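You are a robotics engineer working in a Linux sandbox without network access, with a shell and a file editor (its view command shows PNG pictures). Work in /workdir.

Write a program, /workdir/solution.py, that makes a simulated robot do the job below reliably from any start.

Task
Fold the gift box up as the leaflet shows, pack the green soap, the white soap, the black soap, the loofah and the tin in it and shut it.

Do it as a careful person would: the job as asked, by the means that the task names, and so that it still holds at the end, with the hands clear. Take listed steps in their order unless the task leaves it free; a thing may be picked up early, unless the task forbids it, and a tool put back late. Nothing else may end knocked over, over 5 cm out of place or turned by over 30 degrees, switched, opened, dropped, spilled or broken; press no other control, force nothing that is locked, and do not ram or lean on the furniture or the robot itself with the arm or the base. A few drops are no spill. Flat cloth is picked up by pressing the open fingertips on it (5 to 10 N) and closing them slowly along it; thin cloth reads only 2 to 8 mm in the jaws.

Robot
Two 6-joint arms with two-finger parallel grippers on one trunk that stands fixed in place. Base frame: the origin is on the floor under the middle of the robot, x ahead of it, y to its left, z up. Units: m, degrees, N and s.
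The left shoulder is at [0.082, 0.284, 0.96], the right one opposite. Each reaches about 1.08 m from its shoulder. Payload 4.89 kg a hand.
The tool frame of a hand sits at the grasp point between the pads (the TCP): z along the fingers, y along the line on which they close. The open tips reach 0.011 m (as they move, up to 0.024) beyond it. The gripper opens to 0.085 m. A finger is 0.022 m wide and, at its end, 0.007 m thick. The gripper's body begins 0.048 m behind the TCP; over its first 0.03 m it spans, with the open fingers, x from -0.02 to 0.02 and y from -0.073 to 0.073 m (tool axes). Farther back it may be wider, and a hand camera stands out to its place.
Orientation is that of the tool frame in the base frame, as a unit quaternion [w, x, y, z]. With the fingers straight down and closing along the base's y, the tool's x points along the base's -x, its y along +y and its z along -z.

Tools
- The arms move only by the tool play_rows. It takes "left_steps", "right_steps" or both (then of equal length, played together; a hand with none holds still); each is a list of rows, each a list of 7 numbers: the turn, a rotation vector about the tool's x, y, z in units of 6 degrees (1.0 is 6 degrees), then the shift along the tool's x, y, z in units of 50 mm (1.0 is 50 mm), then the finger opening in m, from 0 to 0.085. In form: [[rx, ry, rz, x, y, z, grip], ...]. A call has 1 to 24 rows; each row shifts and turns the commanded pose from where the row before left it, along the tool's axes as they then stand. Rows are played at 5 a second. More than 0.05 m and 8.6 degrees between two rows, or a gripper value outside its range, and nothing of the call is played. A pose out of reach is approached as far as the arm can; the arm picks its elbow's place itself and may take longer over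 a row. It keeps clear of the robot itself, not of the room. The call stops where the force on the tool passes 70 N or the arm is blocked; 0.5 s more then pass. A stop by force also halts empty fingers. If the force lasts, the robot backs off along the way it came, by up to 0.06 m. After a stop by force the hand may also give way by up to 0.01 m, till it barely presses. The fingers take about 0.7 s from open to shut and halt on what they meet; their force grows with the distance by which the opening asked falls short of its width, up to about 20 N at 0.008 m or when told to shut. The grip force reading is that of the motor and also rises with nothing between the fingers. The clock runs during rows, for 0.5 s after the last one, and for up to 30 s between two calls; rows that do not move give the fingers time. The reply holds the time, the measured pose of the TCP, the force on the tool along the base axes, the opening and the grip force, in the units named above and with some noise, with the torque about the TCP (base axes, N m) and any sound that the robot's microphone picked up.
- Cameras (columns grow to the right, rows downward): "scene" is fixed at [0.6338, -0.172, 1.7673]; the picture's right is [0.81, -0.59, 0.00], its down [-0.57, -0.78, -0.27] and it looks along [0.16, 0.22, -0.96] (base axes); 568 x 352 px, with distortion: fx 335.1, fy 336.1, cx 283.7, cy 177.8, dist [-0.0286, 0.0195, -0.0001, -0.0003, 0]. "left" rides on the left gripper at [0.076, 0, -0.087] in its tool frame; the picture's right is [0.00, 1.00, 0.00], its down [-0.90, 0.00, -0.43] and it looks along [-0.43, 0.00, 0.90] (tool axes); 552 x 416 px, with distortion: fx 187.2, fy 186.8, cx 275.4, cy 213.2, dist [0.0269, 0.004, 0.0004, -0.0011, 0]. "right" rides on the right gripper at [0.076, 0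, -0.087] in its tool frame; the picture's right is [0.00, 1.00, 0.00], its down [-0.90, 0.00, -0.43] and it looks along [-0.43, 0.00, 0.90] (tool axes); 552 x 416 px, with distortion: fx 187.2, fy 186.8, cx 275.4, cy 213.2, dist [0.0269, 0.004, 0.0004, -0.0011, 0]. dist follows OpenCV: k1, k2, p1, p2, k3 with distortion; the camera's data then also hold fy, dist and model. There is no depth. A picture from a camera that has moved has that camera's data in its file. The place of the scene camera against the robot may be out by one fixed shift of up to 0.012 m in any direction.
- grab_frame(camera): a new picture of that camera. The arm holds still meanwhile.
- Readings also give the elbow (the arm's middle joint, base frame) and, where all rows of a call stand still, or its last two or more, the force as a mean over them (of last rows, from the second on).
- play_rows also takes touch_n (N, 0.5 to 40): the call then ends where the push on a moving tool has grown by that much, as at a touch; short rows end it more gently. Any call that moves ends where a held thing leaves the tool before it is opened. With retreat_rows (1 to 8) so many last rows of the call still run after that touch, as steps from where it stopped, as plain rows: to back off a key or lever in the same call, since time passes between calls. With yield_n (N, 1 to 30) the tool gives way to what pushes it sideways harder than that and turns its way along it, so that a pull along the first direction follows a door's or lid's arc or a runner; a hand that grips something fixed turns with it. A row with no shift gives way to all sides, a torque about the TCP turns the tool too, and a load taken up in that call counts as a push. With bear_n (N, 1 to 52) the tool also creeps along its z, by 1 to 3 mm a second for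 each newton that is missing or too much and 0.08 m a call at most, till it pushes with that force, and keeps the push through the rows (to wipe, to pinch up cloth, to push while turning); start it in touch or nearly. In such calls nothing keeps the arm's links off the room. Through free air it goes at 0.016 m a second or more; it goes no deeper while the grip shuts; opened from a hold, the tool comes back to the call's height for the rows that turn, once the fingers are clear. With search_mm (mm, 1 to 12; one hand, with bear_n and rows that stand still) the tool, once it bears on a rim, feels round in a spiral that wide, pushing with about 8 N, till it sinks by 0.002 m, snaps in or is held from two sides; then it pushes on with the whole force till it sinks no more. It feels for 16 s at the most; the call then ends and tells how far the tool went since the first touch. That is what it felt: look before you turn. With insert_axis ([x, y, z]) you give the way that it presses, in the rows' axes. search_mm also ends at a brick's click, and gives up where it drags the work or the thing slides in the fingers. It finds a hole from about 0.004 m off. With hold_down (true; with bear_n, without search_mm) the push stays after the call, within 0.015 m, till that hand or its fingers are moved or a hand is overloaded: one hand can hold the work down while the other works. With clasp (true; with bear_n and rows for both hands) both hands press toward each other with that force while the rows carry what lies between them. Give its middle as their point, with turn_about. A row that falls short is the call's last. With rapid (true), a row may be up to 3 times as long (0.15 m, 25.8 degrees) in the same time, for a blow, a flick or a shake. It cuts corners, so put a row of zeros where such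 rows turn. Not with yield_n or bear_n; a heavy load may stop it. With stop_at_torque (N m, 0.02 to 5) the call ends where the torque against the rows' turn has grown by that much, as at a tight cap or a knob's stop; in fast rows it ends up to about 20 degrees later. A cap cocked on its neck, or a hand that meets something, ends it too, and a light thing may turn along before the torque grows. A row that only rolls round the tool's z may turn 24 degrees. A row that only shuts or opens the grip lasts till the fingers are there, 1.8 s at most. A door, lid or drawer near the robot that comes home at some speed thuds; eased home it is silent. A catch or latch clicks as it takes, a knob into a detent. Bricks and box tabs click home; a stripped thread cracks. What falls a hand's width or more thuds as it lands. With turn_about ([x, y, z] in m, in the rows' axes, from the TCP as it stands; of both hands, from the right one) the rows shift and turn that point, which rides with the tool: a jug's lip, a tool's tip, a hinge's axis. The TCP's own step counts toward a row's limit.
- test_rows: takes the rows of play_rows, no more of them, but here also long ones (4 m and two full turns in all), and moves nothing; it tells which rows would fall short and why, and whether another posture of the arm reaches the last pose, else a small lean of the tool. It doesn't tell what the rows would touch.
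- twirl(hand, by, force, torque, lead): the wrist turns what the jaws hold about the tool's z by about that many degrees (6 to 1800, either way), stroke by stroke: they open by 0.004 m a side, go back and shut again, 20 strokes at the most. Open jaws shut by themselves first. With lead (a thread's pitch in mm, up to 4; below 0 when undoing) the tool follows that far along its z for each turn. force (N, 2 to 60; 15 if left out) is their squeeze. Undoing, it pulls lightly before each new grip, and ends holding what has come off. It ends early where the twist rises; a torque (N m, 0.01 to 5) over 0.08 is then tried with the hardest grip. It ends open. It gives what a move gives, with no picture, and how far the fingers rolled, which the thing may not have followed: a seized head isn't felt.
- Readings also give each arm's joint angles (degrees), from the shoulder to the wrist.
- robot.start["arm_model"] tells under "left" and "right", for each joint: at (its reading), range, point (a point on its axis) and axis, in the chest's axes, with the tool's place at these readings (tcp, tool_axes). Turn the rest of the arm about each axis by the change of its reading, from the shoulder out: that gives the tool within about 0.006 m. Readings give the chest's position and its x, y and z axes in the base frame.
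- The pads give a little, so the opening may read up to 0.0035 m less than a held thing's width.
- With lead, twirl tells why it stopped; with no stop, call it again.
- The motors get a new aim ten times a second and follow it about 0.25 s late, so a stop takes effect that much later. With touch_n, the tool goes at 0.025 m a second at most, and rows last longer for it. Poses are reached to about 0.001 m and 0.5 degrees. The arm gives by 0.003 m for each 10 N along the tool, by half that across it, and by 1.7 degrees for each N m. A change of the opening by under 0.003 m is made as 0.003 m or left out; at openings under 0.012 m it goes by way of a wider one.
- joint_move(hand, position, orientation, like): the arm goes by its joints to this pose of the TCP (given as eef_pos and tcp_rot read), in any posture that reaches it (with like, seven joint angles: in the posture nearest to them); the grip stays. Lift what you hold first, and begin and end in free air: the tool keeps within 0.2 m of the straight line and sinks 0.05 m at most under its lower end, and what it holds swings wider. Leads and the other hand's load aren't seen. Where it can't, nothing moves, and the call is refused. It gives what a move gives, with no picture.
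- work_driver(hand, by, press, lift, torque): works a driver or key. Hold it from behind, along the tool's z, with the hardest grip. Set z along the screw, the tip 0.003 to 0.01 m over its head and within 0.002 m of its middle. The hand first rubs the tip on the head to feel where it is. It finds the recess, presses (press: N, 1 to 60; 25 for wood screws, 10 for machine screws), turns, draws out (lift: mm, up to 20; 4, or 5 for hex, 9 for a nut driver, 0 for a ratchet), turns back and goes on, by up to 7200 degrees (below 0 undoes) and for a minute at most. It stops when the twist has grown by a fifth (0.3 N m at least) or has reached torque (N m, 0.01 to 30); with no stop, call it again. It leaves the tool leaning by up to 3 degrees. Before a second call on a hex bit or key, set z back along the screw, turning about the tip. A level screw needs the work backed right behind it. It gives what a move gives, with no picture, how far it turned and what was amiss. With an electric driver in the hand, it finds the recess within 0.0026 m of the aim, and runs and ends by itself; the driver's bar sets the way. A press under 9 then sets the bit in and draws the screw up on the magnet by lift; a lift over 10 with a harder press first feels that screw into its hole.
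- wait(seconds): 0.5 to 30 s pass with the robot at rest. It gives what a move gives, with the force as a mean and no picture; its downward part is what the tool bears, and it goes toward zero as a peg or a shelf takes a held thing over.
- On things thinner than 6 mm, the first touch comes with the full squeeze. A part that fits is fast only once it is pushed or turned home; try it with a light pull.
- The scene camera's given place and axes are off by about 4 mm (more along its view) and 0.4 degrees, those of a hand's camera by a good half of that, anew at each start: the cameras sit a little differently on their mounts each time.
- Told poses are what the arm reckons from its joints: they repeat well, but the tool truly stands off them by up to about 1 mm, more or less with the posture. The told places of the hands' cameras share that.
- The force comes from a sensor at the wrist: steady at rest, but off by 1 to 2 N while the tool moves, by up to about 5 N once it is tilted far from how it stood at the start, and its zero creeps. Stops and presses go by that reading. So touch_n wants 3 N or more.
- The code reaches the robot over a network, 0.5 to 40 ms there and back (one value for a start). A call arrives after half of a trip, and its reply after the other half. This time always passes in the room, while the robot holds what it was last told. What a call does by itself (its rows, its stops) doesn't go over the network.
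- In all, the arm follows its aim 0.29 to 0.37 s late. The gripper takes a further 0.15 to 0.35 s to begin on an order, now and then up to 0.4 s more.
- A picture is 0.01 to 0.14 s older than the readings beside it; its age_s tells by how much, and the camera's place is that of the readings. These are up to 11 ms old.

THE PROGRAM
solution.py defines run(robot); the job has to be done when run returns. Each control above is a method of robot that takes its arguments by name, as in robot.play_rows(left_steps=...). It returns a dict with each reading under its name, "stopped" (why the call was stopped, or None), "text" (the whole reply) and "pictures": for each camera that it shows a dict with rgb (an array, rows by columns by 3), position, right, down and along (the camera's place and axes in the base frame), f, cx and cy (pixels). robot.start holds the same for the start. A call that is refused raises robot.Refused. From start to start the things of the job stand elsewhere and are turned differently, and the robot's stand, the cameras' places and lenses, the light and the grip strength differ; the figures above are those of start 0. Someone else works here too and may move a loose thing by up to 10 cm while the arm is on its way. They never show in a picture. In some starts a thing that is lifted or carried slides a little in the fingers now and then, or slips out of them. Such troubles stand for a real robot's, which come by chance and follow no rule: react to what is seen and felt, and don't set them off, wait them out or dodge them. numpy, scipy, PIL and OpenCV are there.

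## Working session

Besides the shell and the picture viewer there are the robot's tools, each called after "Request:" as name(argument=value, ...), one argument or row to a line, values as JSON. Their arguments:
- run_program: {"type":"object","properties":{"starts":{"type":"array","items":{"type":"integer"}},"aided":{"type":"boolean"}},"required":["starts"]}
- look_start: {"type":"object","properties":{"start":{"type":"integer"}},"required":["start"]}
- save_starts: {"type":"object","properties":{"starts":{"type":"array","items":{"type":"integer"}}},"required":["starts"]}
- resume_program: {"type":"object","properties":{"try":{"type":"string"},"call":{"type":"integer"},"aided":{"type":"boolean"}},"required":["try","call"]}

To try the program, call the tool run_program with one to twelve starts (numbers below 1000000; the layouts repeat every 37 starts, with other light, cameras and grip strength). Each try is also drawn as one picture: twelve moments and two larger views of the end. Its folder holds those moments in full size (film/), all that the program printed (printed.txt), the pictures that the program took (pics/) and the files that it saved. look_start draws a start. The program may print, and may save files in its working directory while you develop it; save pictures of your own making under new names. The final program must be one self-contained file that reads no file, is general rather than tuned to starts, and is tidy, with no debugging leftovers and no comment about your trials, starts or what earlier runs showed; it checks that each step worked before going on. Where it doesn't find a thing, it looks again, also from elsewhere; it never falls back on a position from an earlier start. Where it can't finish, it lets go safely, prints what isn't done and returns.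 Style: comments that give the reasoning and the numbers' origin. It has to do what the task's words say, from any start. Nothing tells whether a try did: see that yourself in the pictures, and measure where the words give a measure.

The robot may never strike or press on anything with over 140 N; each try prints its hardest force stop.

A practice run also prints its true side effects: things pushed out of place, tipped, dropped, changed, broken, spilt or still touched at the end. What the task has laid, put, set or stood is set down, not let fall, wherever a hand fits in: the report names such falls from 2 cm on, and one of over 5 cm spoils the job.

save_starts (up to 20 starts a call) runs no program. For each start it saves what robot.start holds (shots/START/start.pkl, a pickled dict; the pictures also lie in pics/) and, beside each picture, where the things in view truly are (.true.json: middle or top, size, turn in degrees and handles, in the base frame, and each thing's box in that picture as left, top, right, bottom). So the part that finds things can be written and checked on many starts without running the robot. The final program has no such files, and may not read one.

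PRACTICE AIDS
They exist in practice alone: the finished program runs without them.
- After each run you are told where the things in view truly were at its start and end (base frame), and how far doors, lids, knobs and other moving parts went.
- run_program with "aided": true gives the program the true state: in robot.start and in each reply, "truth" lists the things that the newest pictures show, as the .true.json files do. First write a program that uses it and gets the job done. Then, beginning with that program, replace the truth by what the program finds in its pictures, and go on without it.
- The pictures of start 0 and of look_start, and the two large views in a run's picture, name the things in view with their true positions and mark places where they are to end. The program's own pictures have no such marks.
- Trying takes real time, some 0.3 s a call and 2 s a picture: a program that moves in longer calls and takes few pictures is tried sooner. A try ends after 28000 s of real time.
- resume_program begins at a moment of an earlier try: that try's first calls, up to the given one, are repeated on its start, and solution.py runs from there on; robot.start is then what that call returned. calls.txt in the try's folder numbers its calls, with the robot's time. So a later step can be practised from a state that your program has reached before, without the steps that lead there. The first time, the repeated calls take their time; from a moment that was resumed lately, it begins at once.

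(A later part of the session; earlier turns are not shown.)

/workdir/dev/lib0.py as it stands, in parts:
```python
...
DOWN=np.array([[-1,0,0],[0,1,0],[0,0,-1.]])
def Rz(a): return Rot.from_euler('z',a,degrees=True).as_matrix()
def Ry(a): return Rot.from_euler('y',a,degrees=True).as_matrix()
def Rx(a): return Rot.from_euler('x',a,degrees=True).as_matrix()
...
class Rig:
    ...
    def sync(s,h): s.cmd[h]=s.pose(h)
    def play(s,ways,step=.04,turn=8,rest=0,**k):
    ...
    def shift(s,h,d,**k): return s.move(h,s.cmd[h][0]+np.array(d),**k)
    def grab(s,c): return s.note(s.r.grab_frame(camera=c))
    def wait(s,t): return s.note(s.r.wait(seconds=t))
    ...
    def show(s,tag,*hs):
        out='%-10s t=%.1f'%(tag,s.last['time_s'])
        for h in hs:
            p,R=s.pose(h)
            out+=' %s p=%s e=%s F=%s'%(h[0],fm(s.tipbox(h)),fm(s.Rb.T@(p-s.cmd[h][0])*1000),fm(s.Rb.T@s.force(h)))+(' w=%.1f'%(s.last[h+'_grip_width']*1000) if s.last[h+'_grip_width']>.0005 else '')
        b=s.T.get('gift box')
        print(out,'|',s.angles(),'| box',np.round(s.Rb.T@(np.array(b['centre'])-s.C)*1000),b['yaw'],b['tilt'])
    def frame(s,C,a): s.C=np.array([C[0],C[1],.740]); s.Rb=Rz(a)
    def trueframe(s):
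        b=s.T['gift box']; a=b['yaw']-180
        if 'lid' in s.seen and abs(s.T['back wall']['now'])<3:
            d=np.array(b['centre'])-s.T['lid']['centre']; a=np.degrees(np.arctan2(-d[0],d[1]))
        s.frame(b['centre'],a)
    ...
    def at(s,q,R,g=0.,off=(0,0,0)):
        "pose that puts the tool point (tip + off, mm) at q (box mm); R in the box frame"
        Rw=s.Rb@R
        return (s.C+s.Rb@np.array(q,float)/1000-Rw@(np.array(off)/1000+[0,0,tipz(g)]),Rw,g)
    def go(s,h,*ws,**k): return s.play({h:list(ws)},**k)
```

```bash
cd /workdir; ./L
```

```text
/workdir/runs/008_start0
   !! stopped in row 7 (left hand): touch
touch      t=6.0 l p=(40.4,50.7,6.3) e=(0.0,0.0,0.0) F=(-1.3,0.5,3.1) |  | box [0. 0. 2.] 175.0 0
dn         t=8.5 l p=(40.1,50.4,5.0) e=(2.4,0.2,16.5) F=(-0.2,1.7,29.1) |  | box [0. 0. 1.] 175.0 0
low        t=10.1 r p=(-160.1,-20.2,2.1) e=(-0.1,-0.2,1.1) F=(-0.1,-0.0,0.3) l p=(40.1,50.4,5.0) e=(2.4,0.2,16.5) F=(-0.4,2.0,29.1) |  | box [0. 0. 1.] 175.0 0
edge       t=11.9 r p=(-152.2,-19.9,1.6) e=(-0.2,0.2,0.6) F=(-0.8,0.4,0.2) |  | box [0. 0. 1.] 175.0 0
edge       t=13.2 r p=(-151.8,-19.8,1.8) e=(-1.7,0.3,0.8) F=(-4.3,0.9,0.3) |  | box [0. 0. 1.] 175.0 0
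edge       t=14.4 r p=(-151.8,-20.1,1.8) e=(-2.7,-0.0,0.8) F=(-7.7,1.0,0.4) |  | box [0. 0. 1.] 175.0 0
edge       t=15.6 r p=(-151.7,-19.9,1.6) e=(-3.5,0.2,0.6) F=(-9.2,0.2,0.3) |  | box [1. 0. 1.] 175.0 0
edge       t=16.9 r p=(-151.2,-20.3,1.1) e=(-4.0,-0.2,0.1) F=(-10.6,0.1,1.4) |  | box [1. 0. 1.] 175.0 0
arc1       t=17.7 r p=(-151.0,-20.3,1.2) e=(-3.7,-0.2,-0.6) F=(-11.5,-1.4,0.6) |  | box [1. 0. 1.] 175.0 0
arc2       t=18.5 r p=(-151.0,-20.4,1.1) e=(-3.7,-0.3,-1.5) F=(-11.4,-1.5,0.4) |  | box [1. 0. 1.] 175.0 0
arc3       t=19.5 r p=(-146.6,-20.6,4.5) e=(0.3,-0.6,1.1) F=(-0.6,0.3,-0.3) | RS=1 | box [ 2. -1.  1.] 175.0 0
arc4       t=20.3 r p=(-147.1,-20.5,4.9) e=(-0.2,-0.5,0.7) F=(-0.5,0.3,-0.5) | RS=1 | box [ 2. -1.  1.] 175.0 0
arc6       t=21.2 r p=(-147.1,-19.5,6.3) e=(-0.4,0.6,0.6) F=(-0.3,0.5,-0.3) | RS=1 | box [ 2. -1.  1.] 175.0 0
arc8       t=22.0 r p=(-146.7,-20.2,7.9) e=(-0.2,-0.2,0.6) F=(-0.0,0.3,-0.5) | RS=1 | box [ 2. -1.  1.] 175.0 0
arc10      t=22.8 r p=(-146.4,-19.8,9.6) e=(-0.2,0.3,0.8) F=(-0.1,0.4,-0.2) | RS=1 | box [ 2. -1.  1.] 175.0 0
arc15      t=23.9 r p=(-145.9,-19.8,13.3) e=(-0.4,0.3,0.6) F=(-0.5,0.5,-0.1) | RS=1 | box [ 2. -1.  1.] 175.0 0
arc20      t=24.9 r p=(-144.3,-19.6,17.0) e=(-0.0,0.5,0.6) F=(-0.6,0.4,0.0) | RS=1 | box [ 2. -1.  1.] 175.0 0
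arc30      t=26.3 r p=(-141.6,-19.6,24.7) e=(-0.6,0.5,1.2) F=(-0.0,0.2,0.1) | RS=1 | box [ 2. -1.  1.] 175.0 0
arc40      t=27.8 r p=(-137.1,-19.6,31.1) e=(-0.7,0.4,1.2) F=(-0.1,-0.4,-0.2) | RS=1 | box [ 2. -1.  1.] 175.0 0
x          t=27.8 l p=(40.8,50.3,4.9) e=(3.0,0.1,16.4) F=(1.6,1.2,28.5) | RS=1 | box [ 2. -1.  1.] 175.0 0
low        t=32.0 r p=(-120.7,-20.2,5.4) e=(-0.6,-0.1,1.5) F=(-0.6,0.3,-0.1) w=60.0 l p=(40.8,50.3,4.9) e=(3.0,0.1,16.4) F=(1.3,1.3,28.2) | RS=1 | box [ 2. -1.  1.] 175.0 0
edge       t=34.0 r p=(-111.4,-20.0,4.6) e=(-0.4,0.1,0.7) F=(-0.7,0.1,0.7) w=60.0 | RS=1 | box [ 2. -1.  1.] 175.0 0
edge       t=35.3 r p=(-109.7,-20.2,4.7) e=(-0.6,-0.1,0.8) F=(-0.6,0.1,-0.1) w=60.0 | RS=1 | box [ 2. -1.  1.] 175.0 0
edge       t=36.5 r p=(-107.3,-19.4,5.4) e=(-0.2,0.6,1.4) F=(-1.3,1.8,2.4) w=60.4 |  | box [ 2. -1.  1.] 175.0 0
edge       t=37.7 r p=(-105.8,-19.9,5.4) e=(-0.6,0.2,1.5) F=(-1.8,0.6,1.8) w=60.4 |  | box [ 2. -1.  1.] 175.0 0
arc1       t=38.6 r p=(-105.9,-19.9,5.5) e=(-0.8,0.2,0.8) F=(-1.5,0.3,1.7) w=60.4 |  | box [ 2. -1.  1.] 175.0 0
arc2       t=39.4 r p=(-105.1,-19.9,6.3) e=(-0.1,0.1,0.9) F=(-1.0,0.1,-0.2) w=60.0 |  | box [ 2. -1.  1.] 175.0 0
arc3       t=40.2 r p=(-105.0,-20.3,6.8) e=(0.0,-0.3,0.6) F=(-1.0,-0.2,0.0) w=60.0 |  | box [ 2. -1.  1.] 175.0 0
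arc4       t=41.1 r p=(-105.4,-20.1,7.0) e=(-0.4,0.0,0.0) F=(-0.8,0.0,-0.1) w=60.0 |  | box [ 2. -1.  1.] 175.0 0
arc6       t=42.8 r p=(-105.1,-19.9,9.0) e=(-0.3,0.1,0.4) F=(-0.7,0.2,-0.4) w=60.0 |  | box [ 2. -1.  1.] 175.0 0
arc8       t=43.8 r p=(-104.7,-19.7,10.2) e=(0.0,0.4,0.1) F=(-0.5,0.3,-0.4) w=60.0 |  | box [ 2. -1.  1.] 175.0 0
arc10      t=44.6 r p=(-104.5,-20.1,11.6) e=(-0.1,-0.0,-0.1) F=(-0.6,0.1,-0.8) w=60.0 |  | box [ 2. -1.  1.] 175.0 0
arc15      t=45.6 r p=(-103.9,-19.9,15.4) e=(-0.4,0.1,-0.1) F=(-0.9,0.3,0.0) w=60.0 |  | box [ 2. -1.  1.] 175.0 0
arc20      t=46.7 r p=(-102.2,-19.6,19.0) e=(0.2,0.5,-0.2) F=(-0.3,0.3,-0.2) w=60.0 |  | box [ 2. -1.  1.] 175.0 0
arc30      t=48.1 r p=(-98.9,-19.6,26.0) e=(0.1,0.5,-0.4) F=(-1.3,-0.1,-0.2) w=60.0 |  | box [ 2. -1.  1.] 175.0 0
arc40      t=49.5 r p=(-94.4,-19.9,32.3) e=(0.2,0.2,-0.5) F=(-0.5,0.2,-0.5) w=60.0 |  | box [ 2. -1.  1.] 175.0 0
x          t=49.5 l p=(40.6,50.2,4.9) e=(2.8,-0.0,16.4) F=(1.2,1.0,28.5) |  | box [ 2. -1.  1.] 175.0 0
```

```bash
cd /workdir; cat > dev/e1.py <<'E'
def run(robot):
    t0=time.time()
    b=Rig(robot); b.trueframe()
    RL=Rx(-20)@Ry(-15)@DOWN
    RR=Rx(0)@DOWN
    b.play({'left':[b.at([50,50,120],RL),b.at([50,50,20],RL)],'right':[b.at([-165,-20,120],RR),b.at([-165,-20,30],RR)]},rest=2)
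    b.grab('scene'); b.grab('right')
    o=b.go('left',b.at([50,50,-5],RL),touch_n=3,step=.003); b.show('touch','left')
    b.shift('left',[-.003,0,-.020],rest=2,step=.003); b.show('dn','left')
    V=[('side',DOWN,0.,(-11,0,0),0),('side-8',Ry(-8)@DOWN,0.,(-11,0,0),3),('back',Rz(-90)@DOWN,0.,(0,7,0),0),
       ('pad',Ry(-8)@Rz(-90)@DOWN,.06,(0,-30,0),1),('pad12',Ry(-12)@Rz(-90)@DOWN,.04,(0,-20,0),1.5)]
    for name,R,g,off,z0 in V:
        if name=='side-8': continue
        for inter in (2.,4.):
            u0=-141.6+(b.Rb.T@(np.array(b.T['gift box']['centre'])-b.C))[0]*1000
            P=lambda u,z:b.at([u,-20,z],R,g,off)
            b.go('right',P(u0-15,30)); b.go('right',P(u0-5,8),P(u0-5,z0-1.5),step=.005); b.show(name+' dn','right')
            b.go('right',P(u0+inter,z0-1.2),step=.002); b.show(name+' in','right')
            b.go('right',*[P(u0+inter+45*(1-np.cos(r)),z0+45*np.sin(r)) for r in np.radians([5,10,15,20])]); b.show(name+' up','right')
            if b.T['right side']['now']>6:
                b.go('right',*[P(u0+inter+45*(1-np.cos(r)),z0+45*np.sin(r)) for r in np.radians([27,34,40])]); b.show(name+' up2','right')
                b.go('right',P(u0-10,25)); b.show('rel','right')
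                if b.T['right side']['now']>3:
                    b.go('right',P(u0-10,45),P(u0+20,45),P(u0+20,3),P(u0+20,30)); b.show('flat','right')
E
cat dev/lib0.py dev/e1.py > solution.py
```

```text
(no output)
```

Request:
run_program(
  starts=[0],
  aided=true,
)

```text
start 0: the program ran to its end; ended at 60 s after 37 calls; force stops 0; side effects: gift box is still touched; picture: runs/009_start0/film.png
truly, at the start (base frame, m): gift box middle [0.791, -0.045, 0.741], turned 175.0 degrees; green soap middle [0.744, 0.23, 0.758], turned -80.0 degrees; gift box inside top [0.791, -0.047, 0.743], turned 175.0 degrees; white soap middle [0.831, 0.239, 0.758], turned -91.0 degrees; black soap middle [0.919, 0.248, 0.758], turned -79.0 degrees; loofah middle [0.873, 0.326, 0.758], turned -84.0 degrees; tin middle [0.773, 0.317, 0.758], turned -84.0 degrees; gift box right back ear middle [0.664, -0.127, 0.741], turned to 0.0 degrees (shut 90.0, open 0.0); gift box right lid wing middle [0.665, -0.22, 0.741], turned to 0.0 degrees (shut 90.0, open 0.0); gift box right side middle [0.672, -0.034, 0.741], turned to 0.0 degrees (shut 90.0, open 0.0); goods board middle [0.827, 0.277, 0.744], turned -84.0 degrees; gift box back wall middle [0.782, -0.139, 0.741], turned to -0.0 degrees (shut 90.0, open 0.0); gift box right front ear middle [0.682, 0.062, 0.741], turned to -0.0 degrees (shut 90.0, open 0.0); gift box lid middle [0.774, -0.228, 0.741], turned to 0.0 degrees (shut 90.0, open 0.0); gift box lid flap middle [0.766, -0.312, 0.741], turned to 0.0 degrees (shut 90.0, open 0.0)
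truly, at the end (base frame, m): gift box middle [0.791, -0.046, 0.741], turned 175.0 degrees; green soap middle [0.744, 0.23, 0.758], turned -80.0 degrees; gift box inside top [0.791, -0.047, 0.743], turned 175.0 degrees; white soap middle [0.831, 0.239, 0.758], turned -91.0 degrees; black soap middle [0.919, 0.248, 0.758], turned -79.0 degrees; loofah middle [0.873, 0.326, 0.758], turned -84.0 degrees; tin middle [0.773, 0.317, 0.758], turned -84.0 degrees; gift box right side middle [0.673, -0.035, 0.741], turned to -0.0 degrees (shut 90.0, open 0.0); gift box front wall middle [0.8, 0.048, 0.742], turned to 0.0 degrees (shut 90.0, open 0.0); gift box wall top middle [0.802, 0.074, 0.742], turned to -0.0 degrees (shut 90.0, open 0.0); gift box right back ear middle [0.665, -0.129, 0.742], turned to 0.0 degrees (shut 90.0, open 0.0); gift box left front ear middle [0.919, 0.04, 0.742], turned to 0.0 degrees (shut 90.0, open 0.0); gift box left side middle [0.91, -0.056, 0.742], turned to 0.0 degrees (shut 90.0, open 0.0); gift box inner wall middle [0.804, 0.099, 0.742], turned to -0.0 degrees (shut 90.0, open 0.0); gift box right front ear middle [0.681, 0.061, 0.742], turned to 0.0 degrees (shut 90.0, open 0.0); gift box back wall middle [0.783, -0.14, 0.741], turned to 0.0 degrees (shut 90.0, open 0.0)
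truly, parts that move: gift box right back ear turns from 90 (shut) to 0 (open) degrees: 0 at the start, 0 to 0 on the way, 0 at the end; gift box right lid wing turns from 90 (shut) to 0 (open) degrees: 0 at the start, 0 to 0 on the way, 0 at the end; gift box right side turns from 90 (shut) to 0 (open) degrees: 0 at the start, 0 to 0.4 on the way, -0 at the end; gift box back wall turns from 90 (shut) to 0 (open) degrees: -0 at the start, -0 to -0 on the way, 0 at the end; gift box right front ear turns from 90 (shut) to 0 (open) degrees: -0 at the start, -0 to -0 on the way, 0 at the end; gift box lid turns from 90 (shut) to 0 (open) degrees: 0 at the start, 0 to 0 on the way, 0 at the end; gift box lid flap turns from 90 (shut) to 0 (open) degrees: 0 at the start, 0 to 0 on the way, 0 at the end; gift box front wall turns from 90 (shut) to 0 (open) degrees: -0 at the start, -0 to -0 on the way, 0 at the end
```

```bash
cd /workdir; ./L
```

```text
/workdir/runs/009_start0
   !! stopped in row 7 (left hand): touch
touch      t=6.2 l p=(50.4,50.3,6.3) e=(0.0,0.0,0.0) F=(-0.9,0.4,2.9) |  | box [0. 0. 2.] 175.0 0
dn         t=8.6 l p=(50.0,50.3,5.0) e=(2.3,0.5,18.5) F=(-1.0,2.3,31.7) |  | box [0. 0. 1.] 175.0 0
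side dn    t=11.5 r p=(-157.8,-20.6,0.3) e=(-0.3,-0.6,1.8) F=(-0.6,0.4,0.4) |  | box [0. 0. 1.] 175.0 0
side in    t=12.9 r p=(-152.5,-20.6,0.6) e=(-1.9,-0.6,1.8) F=(-2.8,0.1,0.4) |  | box [0. 0. 1.] 175.0 0
side up    t=15.2 r p=(-148.0,-20.8,16.7) e=(-0.2,-0.8,1.3) F=(-0.4,0.3,-0.1) |  | box [0. 0. 1.] 175.0 0
side dn    t=18.1 r p=(-157.2,-20.2,0.1) e=(0.3,-0.2,1.6) F=(-0.6,0.1,0.0) |  | box [0. 0. 1.] 175.0 0
side in    t=19.7 r p=(-152.1,-20.8,0.5) e=(-3.3,-0.7,1.7) F=(-11.7,-0.2,1.0) |  | box [0. 0. 1.] 175.0 0
side up    t=22.0 r p=(-145.8,-19.7,16.8) e=(-0.0,0.3,1.4) F=(-0.6,0.6,-0.2) |  | box [ 1. -1.  1.] 175.0 0
back dn    t=27.1 r p=(-152.7,-20.0,-0.4) e=(-0.4,0.1,1.1) F=(-0.2,-0.1,-0.5) |  | box [ 1. -1.  1.] 175.0 0
back in    t=28.5 r p=(-146.5,-20.1,0.2) e=(-1.2,-0.1,1.4) F=(-3.0,0.5,-0.5) |  | box [ 1. -1.  1.] 175.0 0
back up    t=29.9 r p=(-142.9,-20.5,16.8) e=(-0.3,-0.4,1.4) F=(-0.4,-0.4,-0.4) |  | box [ 1. -1.  1.] 175.0 0
back dn    t=32.8 r p=(-153.1,-19.9,-0.1) e=(-0.7,0.2,1.4) F=(-0.2,0.1,0.2) |  | box [ 1. -1.  1.] 175.0 0
back in    t=34.4 r p=(-146.1,-20.6,-0.3) e=(-2.6,-0.5,0.9) F=(-6.8,-1.4,1.0) |  | box [ 1. -1.  1.] 175.0 0
back up    t=35.9 r p=(-140.5,-20.1,17.2) e=(0.1,0.0,1.8) F=(-0.4,0.5,-0.5) |  | box [ 1. -1.  1.] 175.0 0
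pad dn     t=39.4 r p=(-116.8,-20.1,5.5) e=(-1.0,-0.1,1.8) F=(-0.9,-0.3,0.7) w=60.0 |  | box [ 1. -1.  1.] 175.0 0
pad in     t=40.8 r p=(-109.7,-20.1,6.1) e=(-0.9,-0.1,2.0) F=(-1.2,0.1,1.4) w=60.4 |  | box [ 1. -1.  1.] 175.0 0
pad up     t=42.2 r p=(-106.5,-20.1,21.9) e=(-0.5,-0.1,1.3) F=(-0.7,-0.6,-0.6) w=60.0 |  | box [ 1. -1.  1.] 175.0 0
pad dn     t=45.1 r p=(-116.5,-19.9,5.7) e=(-0.7,0.1,2.0) F=(-0.6,-0.2,1.0) w=60.0 |  | box [ 1. -1.  1.] 175.0 0
pad in     t=46.7 r p=(-107.6,-20.2,7.0) e=(-0.7,-0.2,2.8) F=(-2.0,0.6,2.5) w=60.8 |  | box [ 0. -1.  1.] 175.0 0
pad up     t=48.1 r p=(-104.2,-19.8,21.8) e=(-0.2,0.2,1.2) F=(-1.4,-0.1,-0.1) w=60.0 |  | box [ 0. -1.  1.] 175.0 0
pad12 dn   t=51.6 r p=(-127.2,-19.8,5.6) e=(-0.4,0.1,1.4) F=(-0.8,-0.5,0.3) w=39.9 |  | box [ 0. -1.  1.] 175.0 0
pad12 in   t=53.0 r p=(-120.8,-19.8,6.1) e=(-0.9,0.1,1.6) F=(-1.6,-0.2,-0.2) w=39.9 |  | box [ 0. -1.  1.] 175.0 0
pad12 up   t=54.5 r p=(-117.6,-20.3,23.1) e=(-0.5,-0.4,2.1) F=(-1.6,-0.2,-0.8) w=39.9 |  | box [ 0. -1.  1.] 175.0 0
pad12 dn   t=57.4 r p=(-128.0,-19.9,6.2) e=(-1.2,0.0,2.0) F=(-1.0,-0.2,-0.1) w=39.9 |  | box [ 0. -1.  1.] 175.0 0
pad12 in   t=59.0 r p=(-119.3,-19.6,7.2) e=(-1.4,0.3,2.7) F=(-2.5,0.4,2.5) w=40.3 |  | box [ 0. -1.  1.] 175.0 0
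pad12 up   t=60.4 r p=(-116.2,-20.2,22.4) e=(-1.0,-0.3,1.4) F=(-1.0,-0.2,-0.5) w=39.9 |  | box [ 0. -1.  1.] 175.0 0
```

```bash
cd /workdir; cat > dev/e1.py <<'E'
def run(robot):
    t0=time.time()
    b=Rig(robot); b.trueframe()
    RL=Rx(-20)@Ry(-15)@DOWN
    RR=Rx(0)@DOWN
    b.play({'left':[b.at([0,0,120],RL),b.at([0,0,20],RL)],'right':[b.at([-250,-100,120],RR)]},rest=3)
    b.show('free','left','right'); b.sync('left'); b.sync('right')
    b.grab('scene'); b.grab('right')
    o=b.go('left',b.at([0,0,-5],RL),touch_n=3,step=.003); b.show('touch','left')
    b.shift('left',[-.001,0,-.005],step=.003); b.show('dn','left')
    b.shift('left',[-.075,0,0],step=.008,rest=2); b.show('drag','left')
    b.shift('left',[0,0,.03],step=.01); b.grab('scene'); b.trueframe()
    b.go('left',b.at([30,40,20],RL))
    o=b.go('left',b.at([30,40,-5],RL),touch_n=3,step=.003); b.show('touch','left')
    b.shift('left',[-.002,0,-.012],rest=2,step=.003); b.show('dn','left')
    b.trueframe()
    RR=Ry(-50)@Rz(90)@DOWN
    b.go('right',b.at([-170,-10,60],RR),b.at([-160,-10,-25],RR),b.at([-125,-10,-20],RR),step=.02,rest=3); b.grab('right'); b.show('under','right')
    for z in (-12,-9,-7,-5,-3,0,4,8,14,20):
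        b.go('right',b.at([-125,-10,z],RR),step=.002,rest=3); b.show('lift','right')
    b.grab('right')
    def rel():
        b.go('right',b.at([-150,-10,12],RR),step=.008,rest=3); b.show('rel','right'); b.wait(3); b.show('wait')
    rel()
    for u,z in ((-110,15),(-101,20),(-92,25),(-82,25),(-72,25),(-66,16),(-62,10)):
        b.go('right',b.at([-135,-10,8],RR),b.at([-115,-10,15],RR),*([b.at([-90,-10,28],RR)] if u>-85 else []),b.at([u,-10,z],RR),step=.008,rest=4); b.show('fold','right')
        b.grab('right')
        if u>-85: b.go('right',b.at([-90,-10,28],RR),b.at([-120,-10,20],RR),step=.008)
        rel()
E
cat dev/lib0.py dev/e1.py > solution.py
```

```text
(no output)
```

Request:
run_program(
  starts=[0],
  aided=true,
)

```text
start 0: the program ran to its end; ended at 118 s after 58 calls; force stops 0; side effects: gift box is still touched; picture: runs/010_start0/film.png
truly, at the start (base frame, m): gift box middle [0.791, -0.045, 0.741], turned 175.0 degrees; green soap middle [0.744, 0.23, 0.758], turned -80.0 degrees; gift box inside top [0.791, -0.047, 0.743], turned 175.0 degrees; white soap middle [0.831, 0.239, 0.758], turned -91.0 degrees; black soap middle [0.919, 0.248, 0.758], turned -79.0 degrees; loofah middle [0.873, 0.326, 0.758], turned -84.0 degrees; tin middle [0.773, 0.317, 0.758], turned -84.0 degrees; gift box right back ear middle [0.664, -0.127, 0.741], turned to 0.0 degrees (shut 90.0, open 0.0); gift box right lid wing middle [0.665, -0.22, 0.741], turned to 0.0 degrees (shut 90.0, open 0.0); gift box right side middle [0.672, -0.034, 0.741], turned to 0.0 degrees (shut 90.0, open 0.0); goods board middle [0.827, 0.277, 0.744], turned -84.0 degrees; gift box back wall middle [0.782, -0.139, 0.741], turned to -0.0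 degrees (shut 90.0, open 0.0); gift box right front ear middle [0.682, 0.062, 0.741], turned to -0.0 degrees (shut 90.0, open 0.0); gift box lid middle [0.774, -0.228, 0.741], turned to 0.0 degrees (shut 90.0, open 0.0); gift box lid flap middle [0.766, -0.312, 0.741], turned to 0.0 degrees (shut 90.0, open 0.0)
truly, at the end (base frame, m): gift box middle [0.736, -0.044, 0.741], turned -180.0 degrees; green soap middle [0.744, 0.23, 0.758], turned -80.0 degrees; gift box inside top [0.736, -0.046, 0.743], turned -180.0 degrees; white soap middle [0.831, 0.239, 0.758], turned -91.0 degrees; black soap middle [0.919, 0.248, 0.758], turned -79.0 degrees; loofah middle [0.873, 0.326, 0.758], turned -84.0 degrees; tin middle [0.773, 0.317, 0.758], turned -84.0 degrees; gift box front wall middle [0.735, 0.05, 0.742], turned to 0.0 degrees (shut 90.0, open 0.0); gift box wall top middle [0.735, 0.076, 0.742], turned to -0.0 degrees (shut 90.0, open 0.0); gift box right side middle [0.634, -0.045, 0.764], turned to 76.1 degrees (shut 90.0, open 0.0); gift box inner wall middle [0.735, 0.101, 0.742], turned to -0.0 degrees (shut 90.0, open 0.0); gift box left side middle [0.855, -0.044, 0.742], turned to 0.0 degrees (shut 90.0, open 0.0); gift box left front ear middle [0.854, 0.053, 0.742], turned to 0.0 degrees (shut 90.0, open 0.0); gift box right back ear middle [0.634, -0.139, 0.763], turned to -0.6 degrees (shut 90.0, open 0.0); gift box right front ear middle [0.633, 0.052, 0.763], turned to -0.6 degrees (shut 90.0, open 0.0); gift box back wall middle [0.736, -0.139, 0.741], turned to 0.0 degrees (shut 90.0, open 0.0)
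truly, parts that move: gift box right back ear turns from 90 (shut) to 0 (open) degrees: 0 at the start, -12.5 to 0 on the way, -0.6 at the end; gift box right lid wing turns from 90 (shut) to 0 (open) degrees: 0 at the start, 0 to 0 on the way, 0 at the end; gift box right side turns from 90 (shut) to 0 (open) degrees: 0 at the start, 0 to 140.7 on the way, 76.1 at the end; gift box back wall turns from 90 (shut) to 0 (open) degrees: -0 at the start, -0 to -0 on the way, 0 at the end; gift box right front ear turns from 90 (shut) to 0 (open) degrees: -0 at the start, -12.5 to -0 on the way, -0.6 at the end; gift box lid turns from 90 (shut) to 0 (open) degrees: 0 at the start, 0 to 0 on the way, 0 at the end; gift box lid flap turns from 90 (shut) to 0 (open) degrees: 0 at the start, 0 to 0 on the way, 0 at the end; gift box front wall turns from 90 (shut) to 0 (open) degrees: -0 at the start, -0 to -0 on the way, 0 at the end
```

```bash
cd /workdir; ./L
```

```text
/workdir/runs/010_start0
free       t=4.5 l p=(0.6,0.9,19.9) e=(0.6,0.9,-0.1) F=(-1.4,0.8,1.8) r p=(-250.1,-99.4,120.0) e=(-0.2,0.6,-0.0) F=(-0.0,0.3,0.0) |  | box [0. 0. 1.] 175.0 0
   !! stopped in row 8 (left hand): touch
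touch      t=6.5 l p=(0.1,0.5,6.1) e=(0.0,0.0,0.0) F=(-1.3,-0.0,3.1) |  | box [0. 0. 1.] 175.0 0
dn         t=7.5 l p=(-0.0,0.3,5.2) e=(0.8,-0.0,4.1) F=(-2.2,3.2,10.0) |  | box [0. 0. 1.] 175.0 0
drag       t=10.6 l p=(-74.0,-7.3,5.6) e=(1.4,-0.7,4.4) F=(2.1,1.4,9.9) |  | box [-67.  -7.   1.] 178.0 0
   !! stopped in row 8 (left hand): touch
touch      t=14.9 l p=(29.3,39.6,6.1) e=(0.0,0.0,0.0) F=(-0.6,0.5,4.0) |  | box [0. 0. 1.] 178.0 0
dn         t=16.9 l p=(29.4,39.5,5.0) e=(2.0,0.2,10.8) F=(-1.9,2.5,21.9) |  | box [0. 0. 1.] 178.0 0
under      t=22.2 r p=(-126.7,-10.2,-19.9) e=(-1.8,-0.3,0.0) F=(-9.2,-2.9,-1.9) | RS=10 | box [0. 0. 1.] 178.0 0
lift       t=24.2 r p=(-124.9,-10.3,-12.3) e=(0.0,-0.3,-0.4) F=(-5.0,-2.8,-4.0) | RS=20 | box [1. 0. 1.] 178.0 0
lift       t=25.9 r p=(-124.8,-10.1,-9.8) e=(0.2,-0.1,-0.8) F=(-4.3,-1.4,-3.7) | RS=23 | box [1. 0. 1.] 178.0 0
lift       t=27.3 r p=(-125.3,-10.4,-7.5) e=(-0.3,-0.4,-0.5) F=(-4.2,-2.0,-4.2) | RS=25 | box [1. 0. 1.] 178.0 0
lift       t=28.7 r p=(-125.4,-9.8,-5.7) e=(-0.4,0.2,-0.7) F=(-3.9,-1.6,-3.7) | RS=27 | box [0. 0. 1.] 178.0 0
lift       t=30.2 r p=(-125.4,-9.9,-3.2) e=(-0.4,0.1,-0.2) F=(-3.7,-2.6,-3.7) | RS=29 | box [0. 0. 1.] 178.0 0
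lift       t=31.8 r p=(-125.3,-10.1,-1.1) e=(-0.3,-0.1,-1.1) F=(-4.2,-1.7,-3.4) | RS=31 | box [0. 0. 1.] 178.0 0
lift       t=33.4 r p=(-125.4,-10.1,3.1) e=(-0.4,-0.1,-0.9) F=(-3.9,-1.2,-3.9) | RS=36 | box [0. 0. 1.] 178.0 0
lift       t=35.0 r p=(-125.6,-10.4,6.8) e=(-0.6,-0.4,-1.2) F=(-3.9,-1.7,-4.0) | RS=39 | box [0. 0. 1.] 178.0 0
lift       t=36.9 r p=(-125.7,-9.9,13.7) e=(-0.7,0.1,-0.3) F=(-3.8,-0.3,-3.8) | RS=46 | box [0. 0. 1.] 178.0 0
lift       t=38.7 r p=(-125.4,-10.2,19.6) e=(-0.5,-0.1,-0.5) F=(-4.9,-2.8,-3.0) | RS=51 | box [0. 0. 1.] 178.0 0
rel        t=40.8 r p=(-150.4,-10.0,12.5) e=(-0.5,-0.0,0.4) F=(-3.0,-1.5,0.2) | RS=24 | box [1. 0. 1.] 178.0 0
wait       t=44.3 | RS=24 | box [1. 0. 1.] 178.0 0
fold       t=46.9 r p=(-117.4,-10.4,21.7) e=(-7.6,-0.4,6.5) F=(-24.5,-6.6,15.5) | RS=42 | box [12.  2.  1.] 180.0 0
rel        t=49.4 r p=(-150.2,-10.2,12.6) e=(-0.3,-0.2,0.5) F=(-2.6,-2.3,0.3) | RS=24 | box [12.  2.  1.] 180.0 0
wait       t=52.9 | RS=24 | box [12.  2.  1.] 180.0 0
fold       t=55.7 r p=(-106.8,-9.4,29.9) e=(-6.1,0.5,9.5) F=(-22.0,-3.8,20.3) | RS=58 | box [13.  2.  1.] -180.0 0
rel        t=58.4 r p=(-150.6,-9.9,12.8) e=(-0.7,0.1,0.7) F=(-2.6,-1.9,0.1) | RS=28 | box [13.  2.  1.] -180.0 0
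wait       t=61.9 | RS=28 | box [13.  2.  1.] -180.0 0
fold       t=65.1 r p=(-93.9,-10.0,25.5) e=(-1.9,-0.0,0.5) F=(-7.2,-2.5,1.7) | RS=79 | box [13.  2.  1.] -180.0 0
rel        t=68.0 r p=(-150.6,-10.3,12.4) e=(-0.7,-0.3,0.3) F=(-2.9,-1.6,1.0) | RS=39 | box [13.  2.  1.] -180.0 0
wait       t=71.5 | RS=39 | box [13.  2.  1.] -180.0 0
fold       t=75.1 r p=(-83.3,-9.7,27.0) e=(-1.4,0.2,1.9) F=(-7.8,-0.6,2.5) | RS=96 | box [13.  2.  1.] -180.0 0
rel        t=79.0 r p=(-150.8,-10.3,12.4) e=(-0.9,-0.3,0.3) F=(-3.1,-1.8,0.5) | RS=49 | box [13.  2.  1.] -180.0 0
wait       t=82.5 | RS=49 | box [13.  2.  1.] -180.0 0
fold       t=86.3 r p=(-74.0,-9.7,26.4) e=(-2.0,0.3,1.4) F=(-7.5,-1.7,-0.1) | RS=114 | box [13.  2.  1.] -180.0 0
rel        t=90.4 r p=(-151.0,-10.3,12.6) e=(-1.1,-0.3,0.5) F=(-3.1,-2.0,0.0) | RS=59 | box [13.  2.  1.] -180.0 0
wait       t=94.0 | RS=59 | box [13.  2.  1.] -180.0 0
fold       t=98.0 r p=(-68.6,-10.0,18.6) e=(-2.7,-0.0,2.5) F=(-8.3,-0.9,3.6) | RS=134 | box [13.  2.  1.] -180.0 0
rel        t=102.3 r p=(-151.4,-10.3,12.7) e=(-1.5,-0.3,0.6) F=(-3.3,-1.6,0.9) | RS=70 | box [13.  2.  1.] -180.0 0
wait       t=105.8 | RS=70 | box [13.  2.  1.] -180.0 0
fold       t=110.0 r p=(-68.7,-9.5,14.9) e=(-6.8,0.4,4.8) F=(-17.7,-5.1,11.5) | RBE=-12 RFE=-12 RS=141 | box [13.  2.  1.] -180.0 0
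rel        t=114.5 r p=(-152.3,-10.2,12.0) e=(-2.4,-0.2,-0.1) F=(-3.0,-2.0,0.1) | RS=76 | box [13.  2.  1.] -180.0 0
wait       t=118.0 | RS=76 | box [13.  2.  1.] -180.0 0
```

```bash
cd /workdir; cat > dev/e1.py <<'E'
def run(robot):
    b=Rig(robot); b.frame([.74,-.47],0)
    b.go('right',b.at([0,0,60],DOWN),rest=3); b.sync('right')
    def probe(name,R,g,z0):
        b.go('right',b.at([0,0,z0+10],R,g),step=.02)
        b.go('right',b.at([0,0,z0-15],R,g),step=.003,touch_n=3)
        b.shift('right',[0,0,-.002]); b.show(name,'right')
        b.shift('right',[0,0,.02])
    probe('v',DOWN,0.,0)
    for a in (15,30,45,60): probe('x%d'%a,Ry(-a)@Rz(180)@DOWN if 0 else Rx(a)@Rz(90)@DOWN,0.,8)
    b.go('right',b.at([0,0,40],DOWN))
    for a in (15,30,45,60): probe('y%d'%a,Rx(a)@DOWN,0.,6)
    b.go('right',b.at([0,0,40],DOWN))
    for g in (.02,.04,.06,.085): probe('open',DOWN,g,0)
    b.go('right',b.at([0,0,60],DOWN,.085))
    probe('open20',Rx(20)@DOWN,.085,17)
    b.go('right',b.at([0,0,100],DOWN,0.))
    # the left hand's camera looks at the right hand
    b.frame([.6,0],0)
    b.play({'right':[b.at([0,-50,250],DOWN,0.)],'left':[b.at([0,110,330],Rx(-90)@Rz(90)@DOWN,.085)]},rest=2); b.grab('left')
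    b.go('right',b.at([0,-50,250],Rz(90)@DOWN,0.),rest=2); b.grab('left')
    b.go('right',b.at([0,-50,250],Rz(90)@DOWN,0.085),rest=4); b.grab('left'); b.grab('scene')
E
cat dev/lib0.py dev/e1.py > solution.py
```

```text
(no output)
```

Request:
run_program(
  starts=[0],
  aided=true,
)

```text
start 0: the program ran to its end; ended at 88 s after 68 calls; force stops 0; side effects: none; picture: runs/011_start0/film.png
truly, at the start (base frame, m): gift box middle [0.791, -0.045, 0.741], turned 175.0 degrees; green soap middle [0.744, 0.23, 0.758], turned -80.0 degrees; gift box inside top [0.791, -0.047, 0.743], turned 175.0 degrees; white soap middle [0.831, 0.239, 0.758], turned -91.0 degrees; black soap middle [0.919, 0.248, 0.758], turned -79.0 degrees; loofah middle [0.873, 0.326, 0.758], turned -84.0 degrees; tin middle [0.773, 0.317, 0.758], turned -84.0 degrees; gift box right back ear middle [0.664, -0.127, 0.741], turned to 0.0 degrees (shut 90.0, open 0.0); gift box right lid wing middle [0.665, -0.22, 0.741], turned to 0.0 degrees (shut 90.0, open 0.0); gift box right side middle [0.672, -0.034, 0.741], turned to 0.0 degrees (shut 90.0, open 0.0); goods board middle [0.827, 0.277, 0.744], turned -84.0 degrees; gift box back wall middle [0.782, -0.139, 0.741], turned to -0.0 degrees (shut 90.0, open 0.0); gift box right front ear middle [0.682, 0.062, 0.741], turned to -0.0 degrees (shut 90.0, open 0.0); gift box lid middle [0.774, -0.228, 0.741], turned to 0.0 degrees (shut 90.0, open 0.0); gift box lid flap middle [0.766, -0.312, 0.741], turned to 0.0 degrees (shut 90.0, open 0.0)
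truly, at the end (base frame, m): gift box middle [0.791, -0.045, 0.741], turned 175.0 degrees; green soap middle [0.744, 0.23, 0.758], turned -80.0 degrees; gift box inside top [0.791, -0.047, 0.743], turned 175.0 degrees; white soap middle [0.831, 0.239, 0.758], turned -91.0 degrees; black soap middle [0.919, 0.248, 0.758], turned -79.0 degrees; loofah middle [0.873, 0.326, 0.758], turned -84.0 degrees; tin middle [0.773, 0.317, 0.758], turned -84.0 degrees; gift box right side middle [0.672, -0.034, 0.741], turned to 0.0 degrees (shut 90.0, open 0.0); gift box right back ear middle [0.664, -0.127, 0.741], turned to 0.0 degrees (shut 90.0, open 0.0); gift box right front ear middle [0.682, 0.062, 0.741], turned to -0.0 degrees (shut 90.0, open 0.0); gift box right lid wing middle [0.665, -0.22, 0.741], turned to 0.0 degrees (shut 90.0, open 0.0); gift box back wall middle [0.782, -0.139, 0.741], turned to -0.0 degrees (shut 90.0, open 0.0); gift box front wall middle [0.8, 0.048, 0.741], turned to -0.0 degrees (shut 90.0, open 0.0); gift box wall top middle [0.802, 0.074, 0.741], turned to -0.0 degrees (shut 90.0, open 0.0); gift box lid middle [0.774, -0.228, 0.741], turned to 0.0 degrees (shut 90.0, open 0.0); gift box inner wall middle [0.805, 0.1, 0.741], turned to 0.0 degrees (shut 90.0, open 0.0)
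truly, parts that move: gift box right back ear turns from 90 (shut) to 0 (open) degrees: 0 at the start, 0 to 0 on the way, 0 at the end; gift box right lid wing turns from 90 (shut) to 0 (open) degrees: 0 at the start, 0 to 0 on the way, 0 at the end; gift box right side turns from 90 (shut) to 0 (open) degrees: 0 at the start, 0 to 0 on the way, 0 at the end; gift box back wall turns from 90 (shut) to 0 (open) degrees: -0 at the start, -0 to -0 on the way, -0 at the end; gift box right front ear turns from 90 (shut) to 0 (open) degrees: -0 at the start, -0 to -0 on the way, -0 at the end; gift box lid turns from 90 (shut) to 0 (open) degrees: 0 at the start, 0 to 0 on the way, 0 at the end; gift box lid flap turns from 90 (shut) to 0 (open) degrees: 0 at the start, 0 to 0 on the way, 0 at the end; gift box left lid wing turns from 90 (shut) to 0 (open) degrees: 0 at the start, 0 to 0 on the way, 0 at the end
```

```bash
cd /workdir; ./L | grep -v touch$ | cut -d'|' -f1; ls runs/011*/pics/*.png
```

```text
/workdir/runs/011_start0
v          t=7.5 r p=(-0.4,-0.3,-0.1) e=(-0.1,0.0,2.0) F=(-1.1,0.3,4.5) 
x15        t=14.2 r p=(0.5,-0.1,2.6) e=(-0.2,0.1,2.0) F=(0.9,-0.5,4.5) 
x30        t=18.8 r p=(-0.5,0.1,5.2) e=(0.0,0.0,2.0) F=(-0.5,0.9,5.7) 
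x45        t=23.2 r p=(0.4,0.2,7.5) e=(0.0,-0.1,2.0) F=(-0.7,0.7,5.8) 
x60        t=26.9 r p=(0.9,-1.1,18.6) e=(0.3,0.0,2.0) F=(-2.3,0.7,6.5) 
y15        t=34.9 r p=(-0.4,1.0,0.8) e=(0.0,0.0,1.9) F=(-0.8,0.2,5.3) 
y30        t=39.8 r p=(-0.1,0.2,1.9) e=(0.0,0.0,2.0) F=(-1.0,1.0,5.7) 
y45        t=44.3 r p=(0.0,0.3,3.1) e=(0.0,-0.1,2.0) F=(-0.3,1.0,6.1) 
y60        t=48.5 r p=(0.8,-0.4,9.3) e=(0.2,-0.2,1.3) F=(0.4,1.5,5.6) 
open       t=55.8 r p=(-0.4,-0.6,-0.3) e=(0.0,-0.1,2.0) F=(-1.7,0.3,4.1) w=20.1 
open       t=60.6 r p=(0.0,0.5,-0.4) e=(0.0,0.0,1.9) F=(-1.6,0.1,4.8) w=39.9 
open       t=65.4 r p=(-0.1,0.1,-0.2) e=(0.0,0.0,2.0) F=(-1.5,0.0,4.7) w=60.0 
open       t=70.2 r p=(0.2,-0.2,-0.3) e=(0.0,0.1,1.8) F=(-0.8,0.3,4.4) w=85.5 
open20     t=75.9 r p=(-0.7,-0.3,15.2) e=(-0.2,-0.3,1.0) F=(0.2,-0.2,3.5) w=85.5 
runs/011_start0/pics/000_left.png
runs/011_start0/pics/000_right.png
runs/011_start0/pics/000_scene.png
runs/011_start0/pics/076_left.png
runs/011_start0/pics/079_left.png
runs/011_start0/pics/081_left.png
runs/011_start0/pics/082_scene.png
```

```bash
cd /workdir; python3 -c "
from PIL import Image
W=Image.new('RGB',(552*3,416))
for i,n in enumerate(['076','079','081']): W.paste(Image.open(f'runs/011_start0/pics/{n}_left.png'),(552*i,0))
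W.save('pics/b.png')"
```

```text
(no output)
```

View /workdir/pics/b.png

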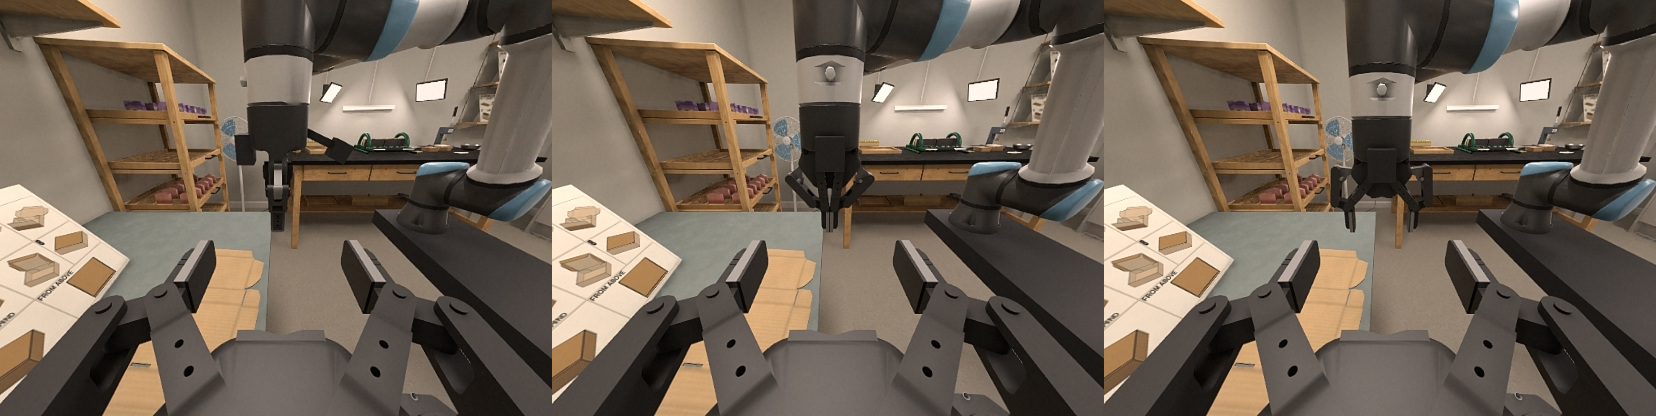

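```bash
cd /workdir; cat > dev/e1.py <<'E'
def run(robot):
    t0=time.time()
    b=Rig(robot); b.trueframe()
    RL=Rx(-20)@Ry(-15)@DOWN
    RR=Ry(-4)@Rz(-90)@DOWN
    b.play({'left':[b.at([60,50,120],RL),b.at([60,50,20],RL)],'right':[b.at([-120,-20,120],RR,.06),b.at([-120,-20,30],RR,.06)]},rest=4)
    b.sync('left'); b.sync('right')
    b.grab('scene'); b.grab('right')
    o=b.go('left',b.at([60,50,-5],RL),touch_n=3,step=.003); b.show('touch','left')
    b.shift('left',[-.003,0,-.022],rest=2,step=.003); b.show('dn','left')
    V=[('pad',Ry(-4)@Rz(-90)@DOWN,.085,(0,-42.5,0),0),('pad6',Ry(-5)@Rz(-90)@DOWN,.06,(0,-30,0),0),('over',Ry(10)@DOWN,0.,(-11,0,0),2)]
    for name,R,g,off,z0 in V:
        for inter in (3.,5.):
            u0=-141.6+(b.Rb.T@(np.array(b.T['gift box']['centre'])-b.C))[0]*1000
            P=lambda u,z:b.at([u,-20,z],R,g,off)
            b.go('right',P(u0-15,30)); b.go('right',P(u0-4,8),P(u0-4,z0-2),step=.005); b.show(name+' dn','right')
            b.go('right',P(u0+inter,z0-1.5),step=.002); b.show(name+' in','right')
            for aa in ([4],[8],[12],[16,20]):
                b.go('right',*[P(u0+inter+45*(1-np.cos(r)),z0+45*np.sin(r)) for r in np.radians(aa)]); b.show(name+' up','right')
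                if b.T['right side']['now']<aa[0]/4: break
            if b.T['right side']['now']>6:
                b.go('right',*[P(u0+inter+45*(1-np.cos(r)),z0+45*np.sin(r)) for r in np.radians([27,34,40])]); b.show(name+' up2','right')
                b.go('right',P(u0-10,25)); b.show('rel','right')
                if b.T['right side']['now']>3:
                    b.go('right',P(u0-10,45),P(u0+20,45),P(u0+20,3),P(u0+20,30)); b.show('flat','right')
E
cat dev/lib0.py dev/e1.py > solution.py
```

```text
(no output)
```

Request:
run_program(
  starts=[0],
  aided=true,
)

```text
start 0: the program ran to its end; ended at 80 s after 62 calls; force stops 0; side effects: gift box is still touched; picture: runs/012_start0/film.png
truly, at the start (base frame, m): gift box middle [0.791, -0.045, 0.741], turned 175.0 degrees; green soap middle [0.744, 0.23, 0.758], turned -80.0 degrees; gift box inside top [0.791, -0.047, 0.743], turned 175.0 degrees; white soap middle [0.831, 0.239, 0.758], turned -91.0 degrees; black soap middle [0.919, 0.248, 0.758], turned -79.0 degrees; loofah middle [0.873, 0.326, 0.758], turned -84.0 degrees; tin middle [0.773, 0.317, 0.758], turned -84.0 degrees; gift box right back ear middle [0.664, -0.127, 0.741], turned to 0.0 degrees (shut 90.0, open 0.0); gift box right lid wing middle [0.665, -0.22, 0.741], turned to 0.0 degrees (shut 90.0, open 0.0); gift box right side middle [0.672, -0.034, 0.741], turned to 0.0 degrees (shut 90.0, open 0.0); goods board middle [0.827, 0.277, 0.744], turned -84.0 degrees; gift box back wall middle [0.782, -0.139, 0.741], turned to -0.0 degrees (shut 90.0, open 0.0); gift box right front ear middle [0.682, 0.062, 0.741], turned to -0.0 degrees (shut 90.0, open 0.0); gift box lid middle [0.774, -0.228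, 0.741], turned to 0.0 degrees (shut 90.0, open 0.0); gift box lid flap middle [0.766, -0.312, 0.741], turned to 0.0 degrees (shut 90.0, open 0.0)
truly, at the end (base frame, m): gift box middle [0.793, -0.047, 0.741], turned 175.0 degrees; green soap middle [0.744, 0.23, 0.758], turned -80.0 degrees; gift box inside top [0.793, -0.048, 0.743], turned 175.0 degrees; white soap middle [0.831, 0.239, 0.758], turned -91.0 degrees; black soap middle [0.919, 0.248, 0.758], turned -79.0 degrees; loofah middle [0.873, 0.326, 0.758], turned -84.0 degrees; tin middle [0.773, 0.317, 0.758], turned -84.0 degrees; gift box right side middle [0.675, -0.037, 0.748], turned to 16.2 degrees (shut 90.0, open 0.0); gift box front wall middle [0.8, 0.047, 0.741], turned to 0.0 degrees (shut 90.0, open 0.0); gift box left front ear middle [0.919, 0.04, 0.742], turned to 0.0 degrees (shut 90.0, open 0.0); gift box wall top middle [0.803, 0.073, 0.742], turned to -0.0 degrees (shut 90.0, open 0.0); gift box right back ear middle [0.667, -0.13, 0.748], turned to 0.0 degrees (shut 90.0, open 0.0); gift box left side middle [0.911, -0.056, 0.742], turned to 0.0 degrees (shut 90.0, open 0.0); gift box inner wall middle [0.805, 0.099, 0.742], turned to -0.0 degrees (shut 90.0, open 0.0); gift box right front ear middle [0.683, 0.06, 0.748], turned to 0.0 degrees (shut 90.0, open 0.0); gift box back wall middle [0.785, -0.141, 0.741], turned to 0.0 degrees (shut 90.0, open 0.0)
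truly, parts that move: gift box right back ear turns from 90 (shut) to 0 (open) degrees: 0 at the start, 0 to 0 on the way, 0 at the end; gift box right lid wing turns from 90 (shut) to 0 (open) degrees: 0 at the start, 0 to 0 on the way, 0 at the end; gift box right side turns from 90 (shut) to 0 (open) degrees: 0 at the start, 0 to 48.1 on the way, 16.2 at the end; gift box back wall turns from 90 (shut) to 0 (open) degrees: -0 at the start, -0 to -0 on the way, 0 at the end; gift box right front ear turns from 90 (shut) to 0 (open) degrees: -0 at the start, -0 to -0 on the way, 0 at the end; gift box lid turns from 90 (shut) to 0 (open) degrees: 0 at the start, 0 to 0 on the way, 0 at the end; gift box lid flap turns from 90 (shut) to 0 (open) degrees: 0 at the start, 0 to 0 on the way, 0 at the end; gift box front wall turns from 90 (shut) to 0 (open) degrees: -0 at the start, -0 to -0 on the way, 0 at the end
```

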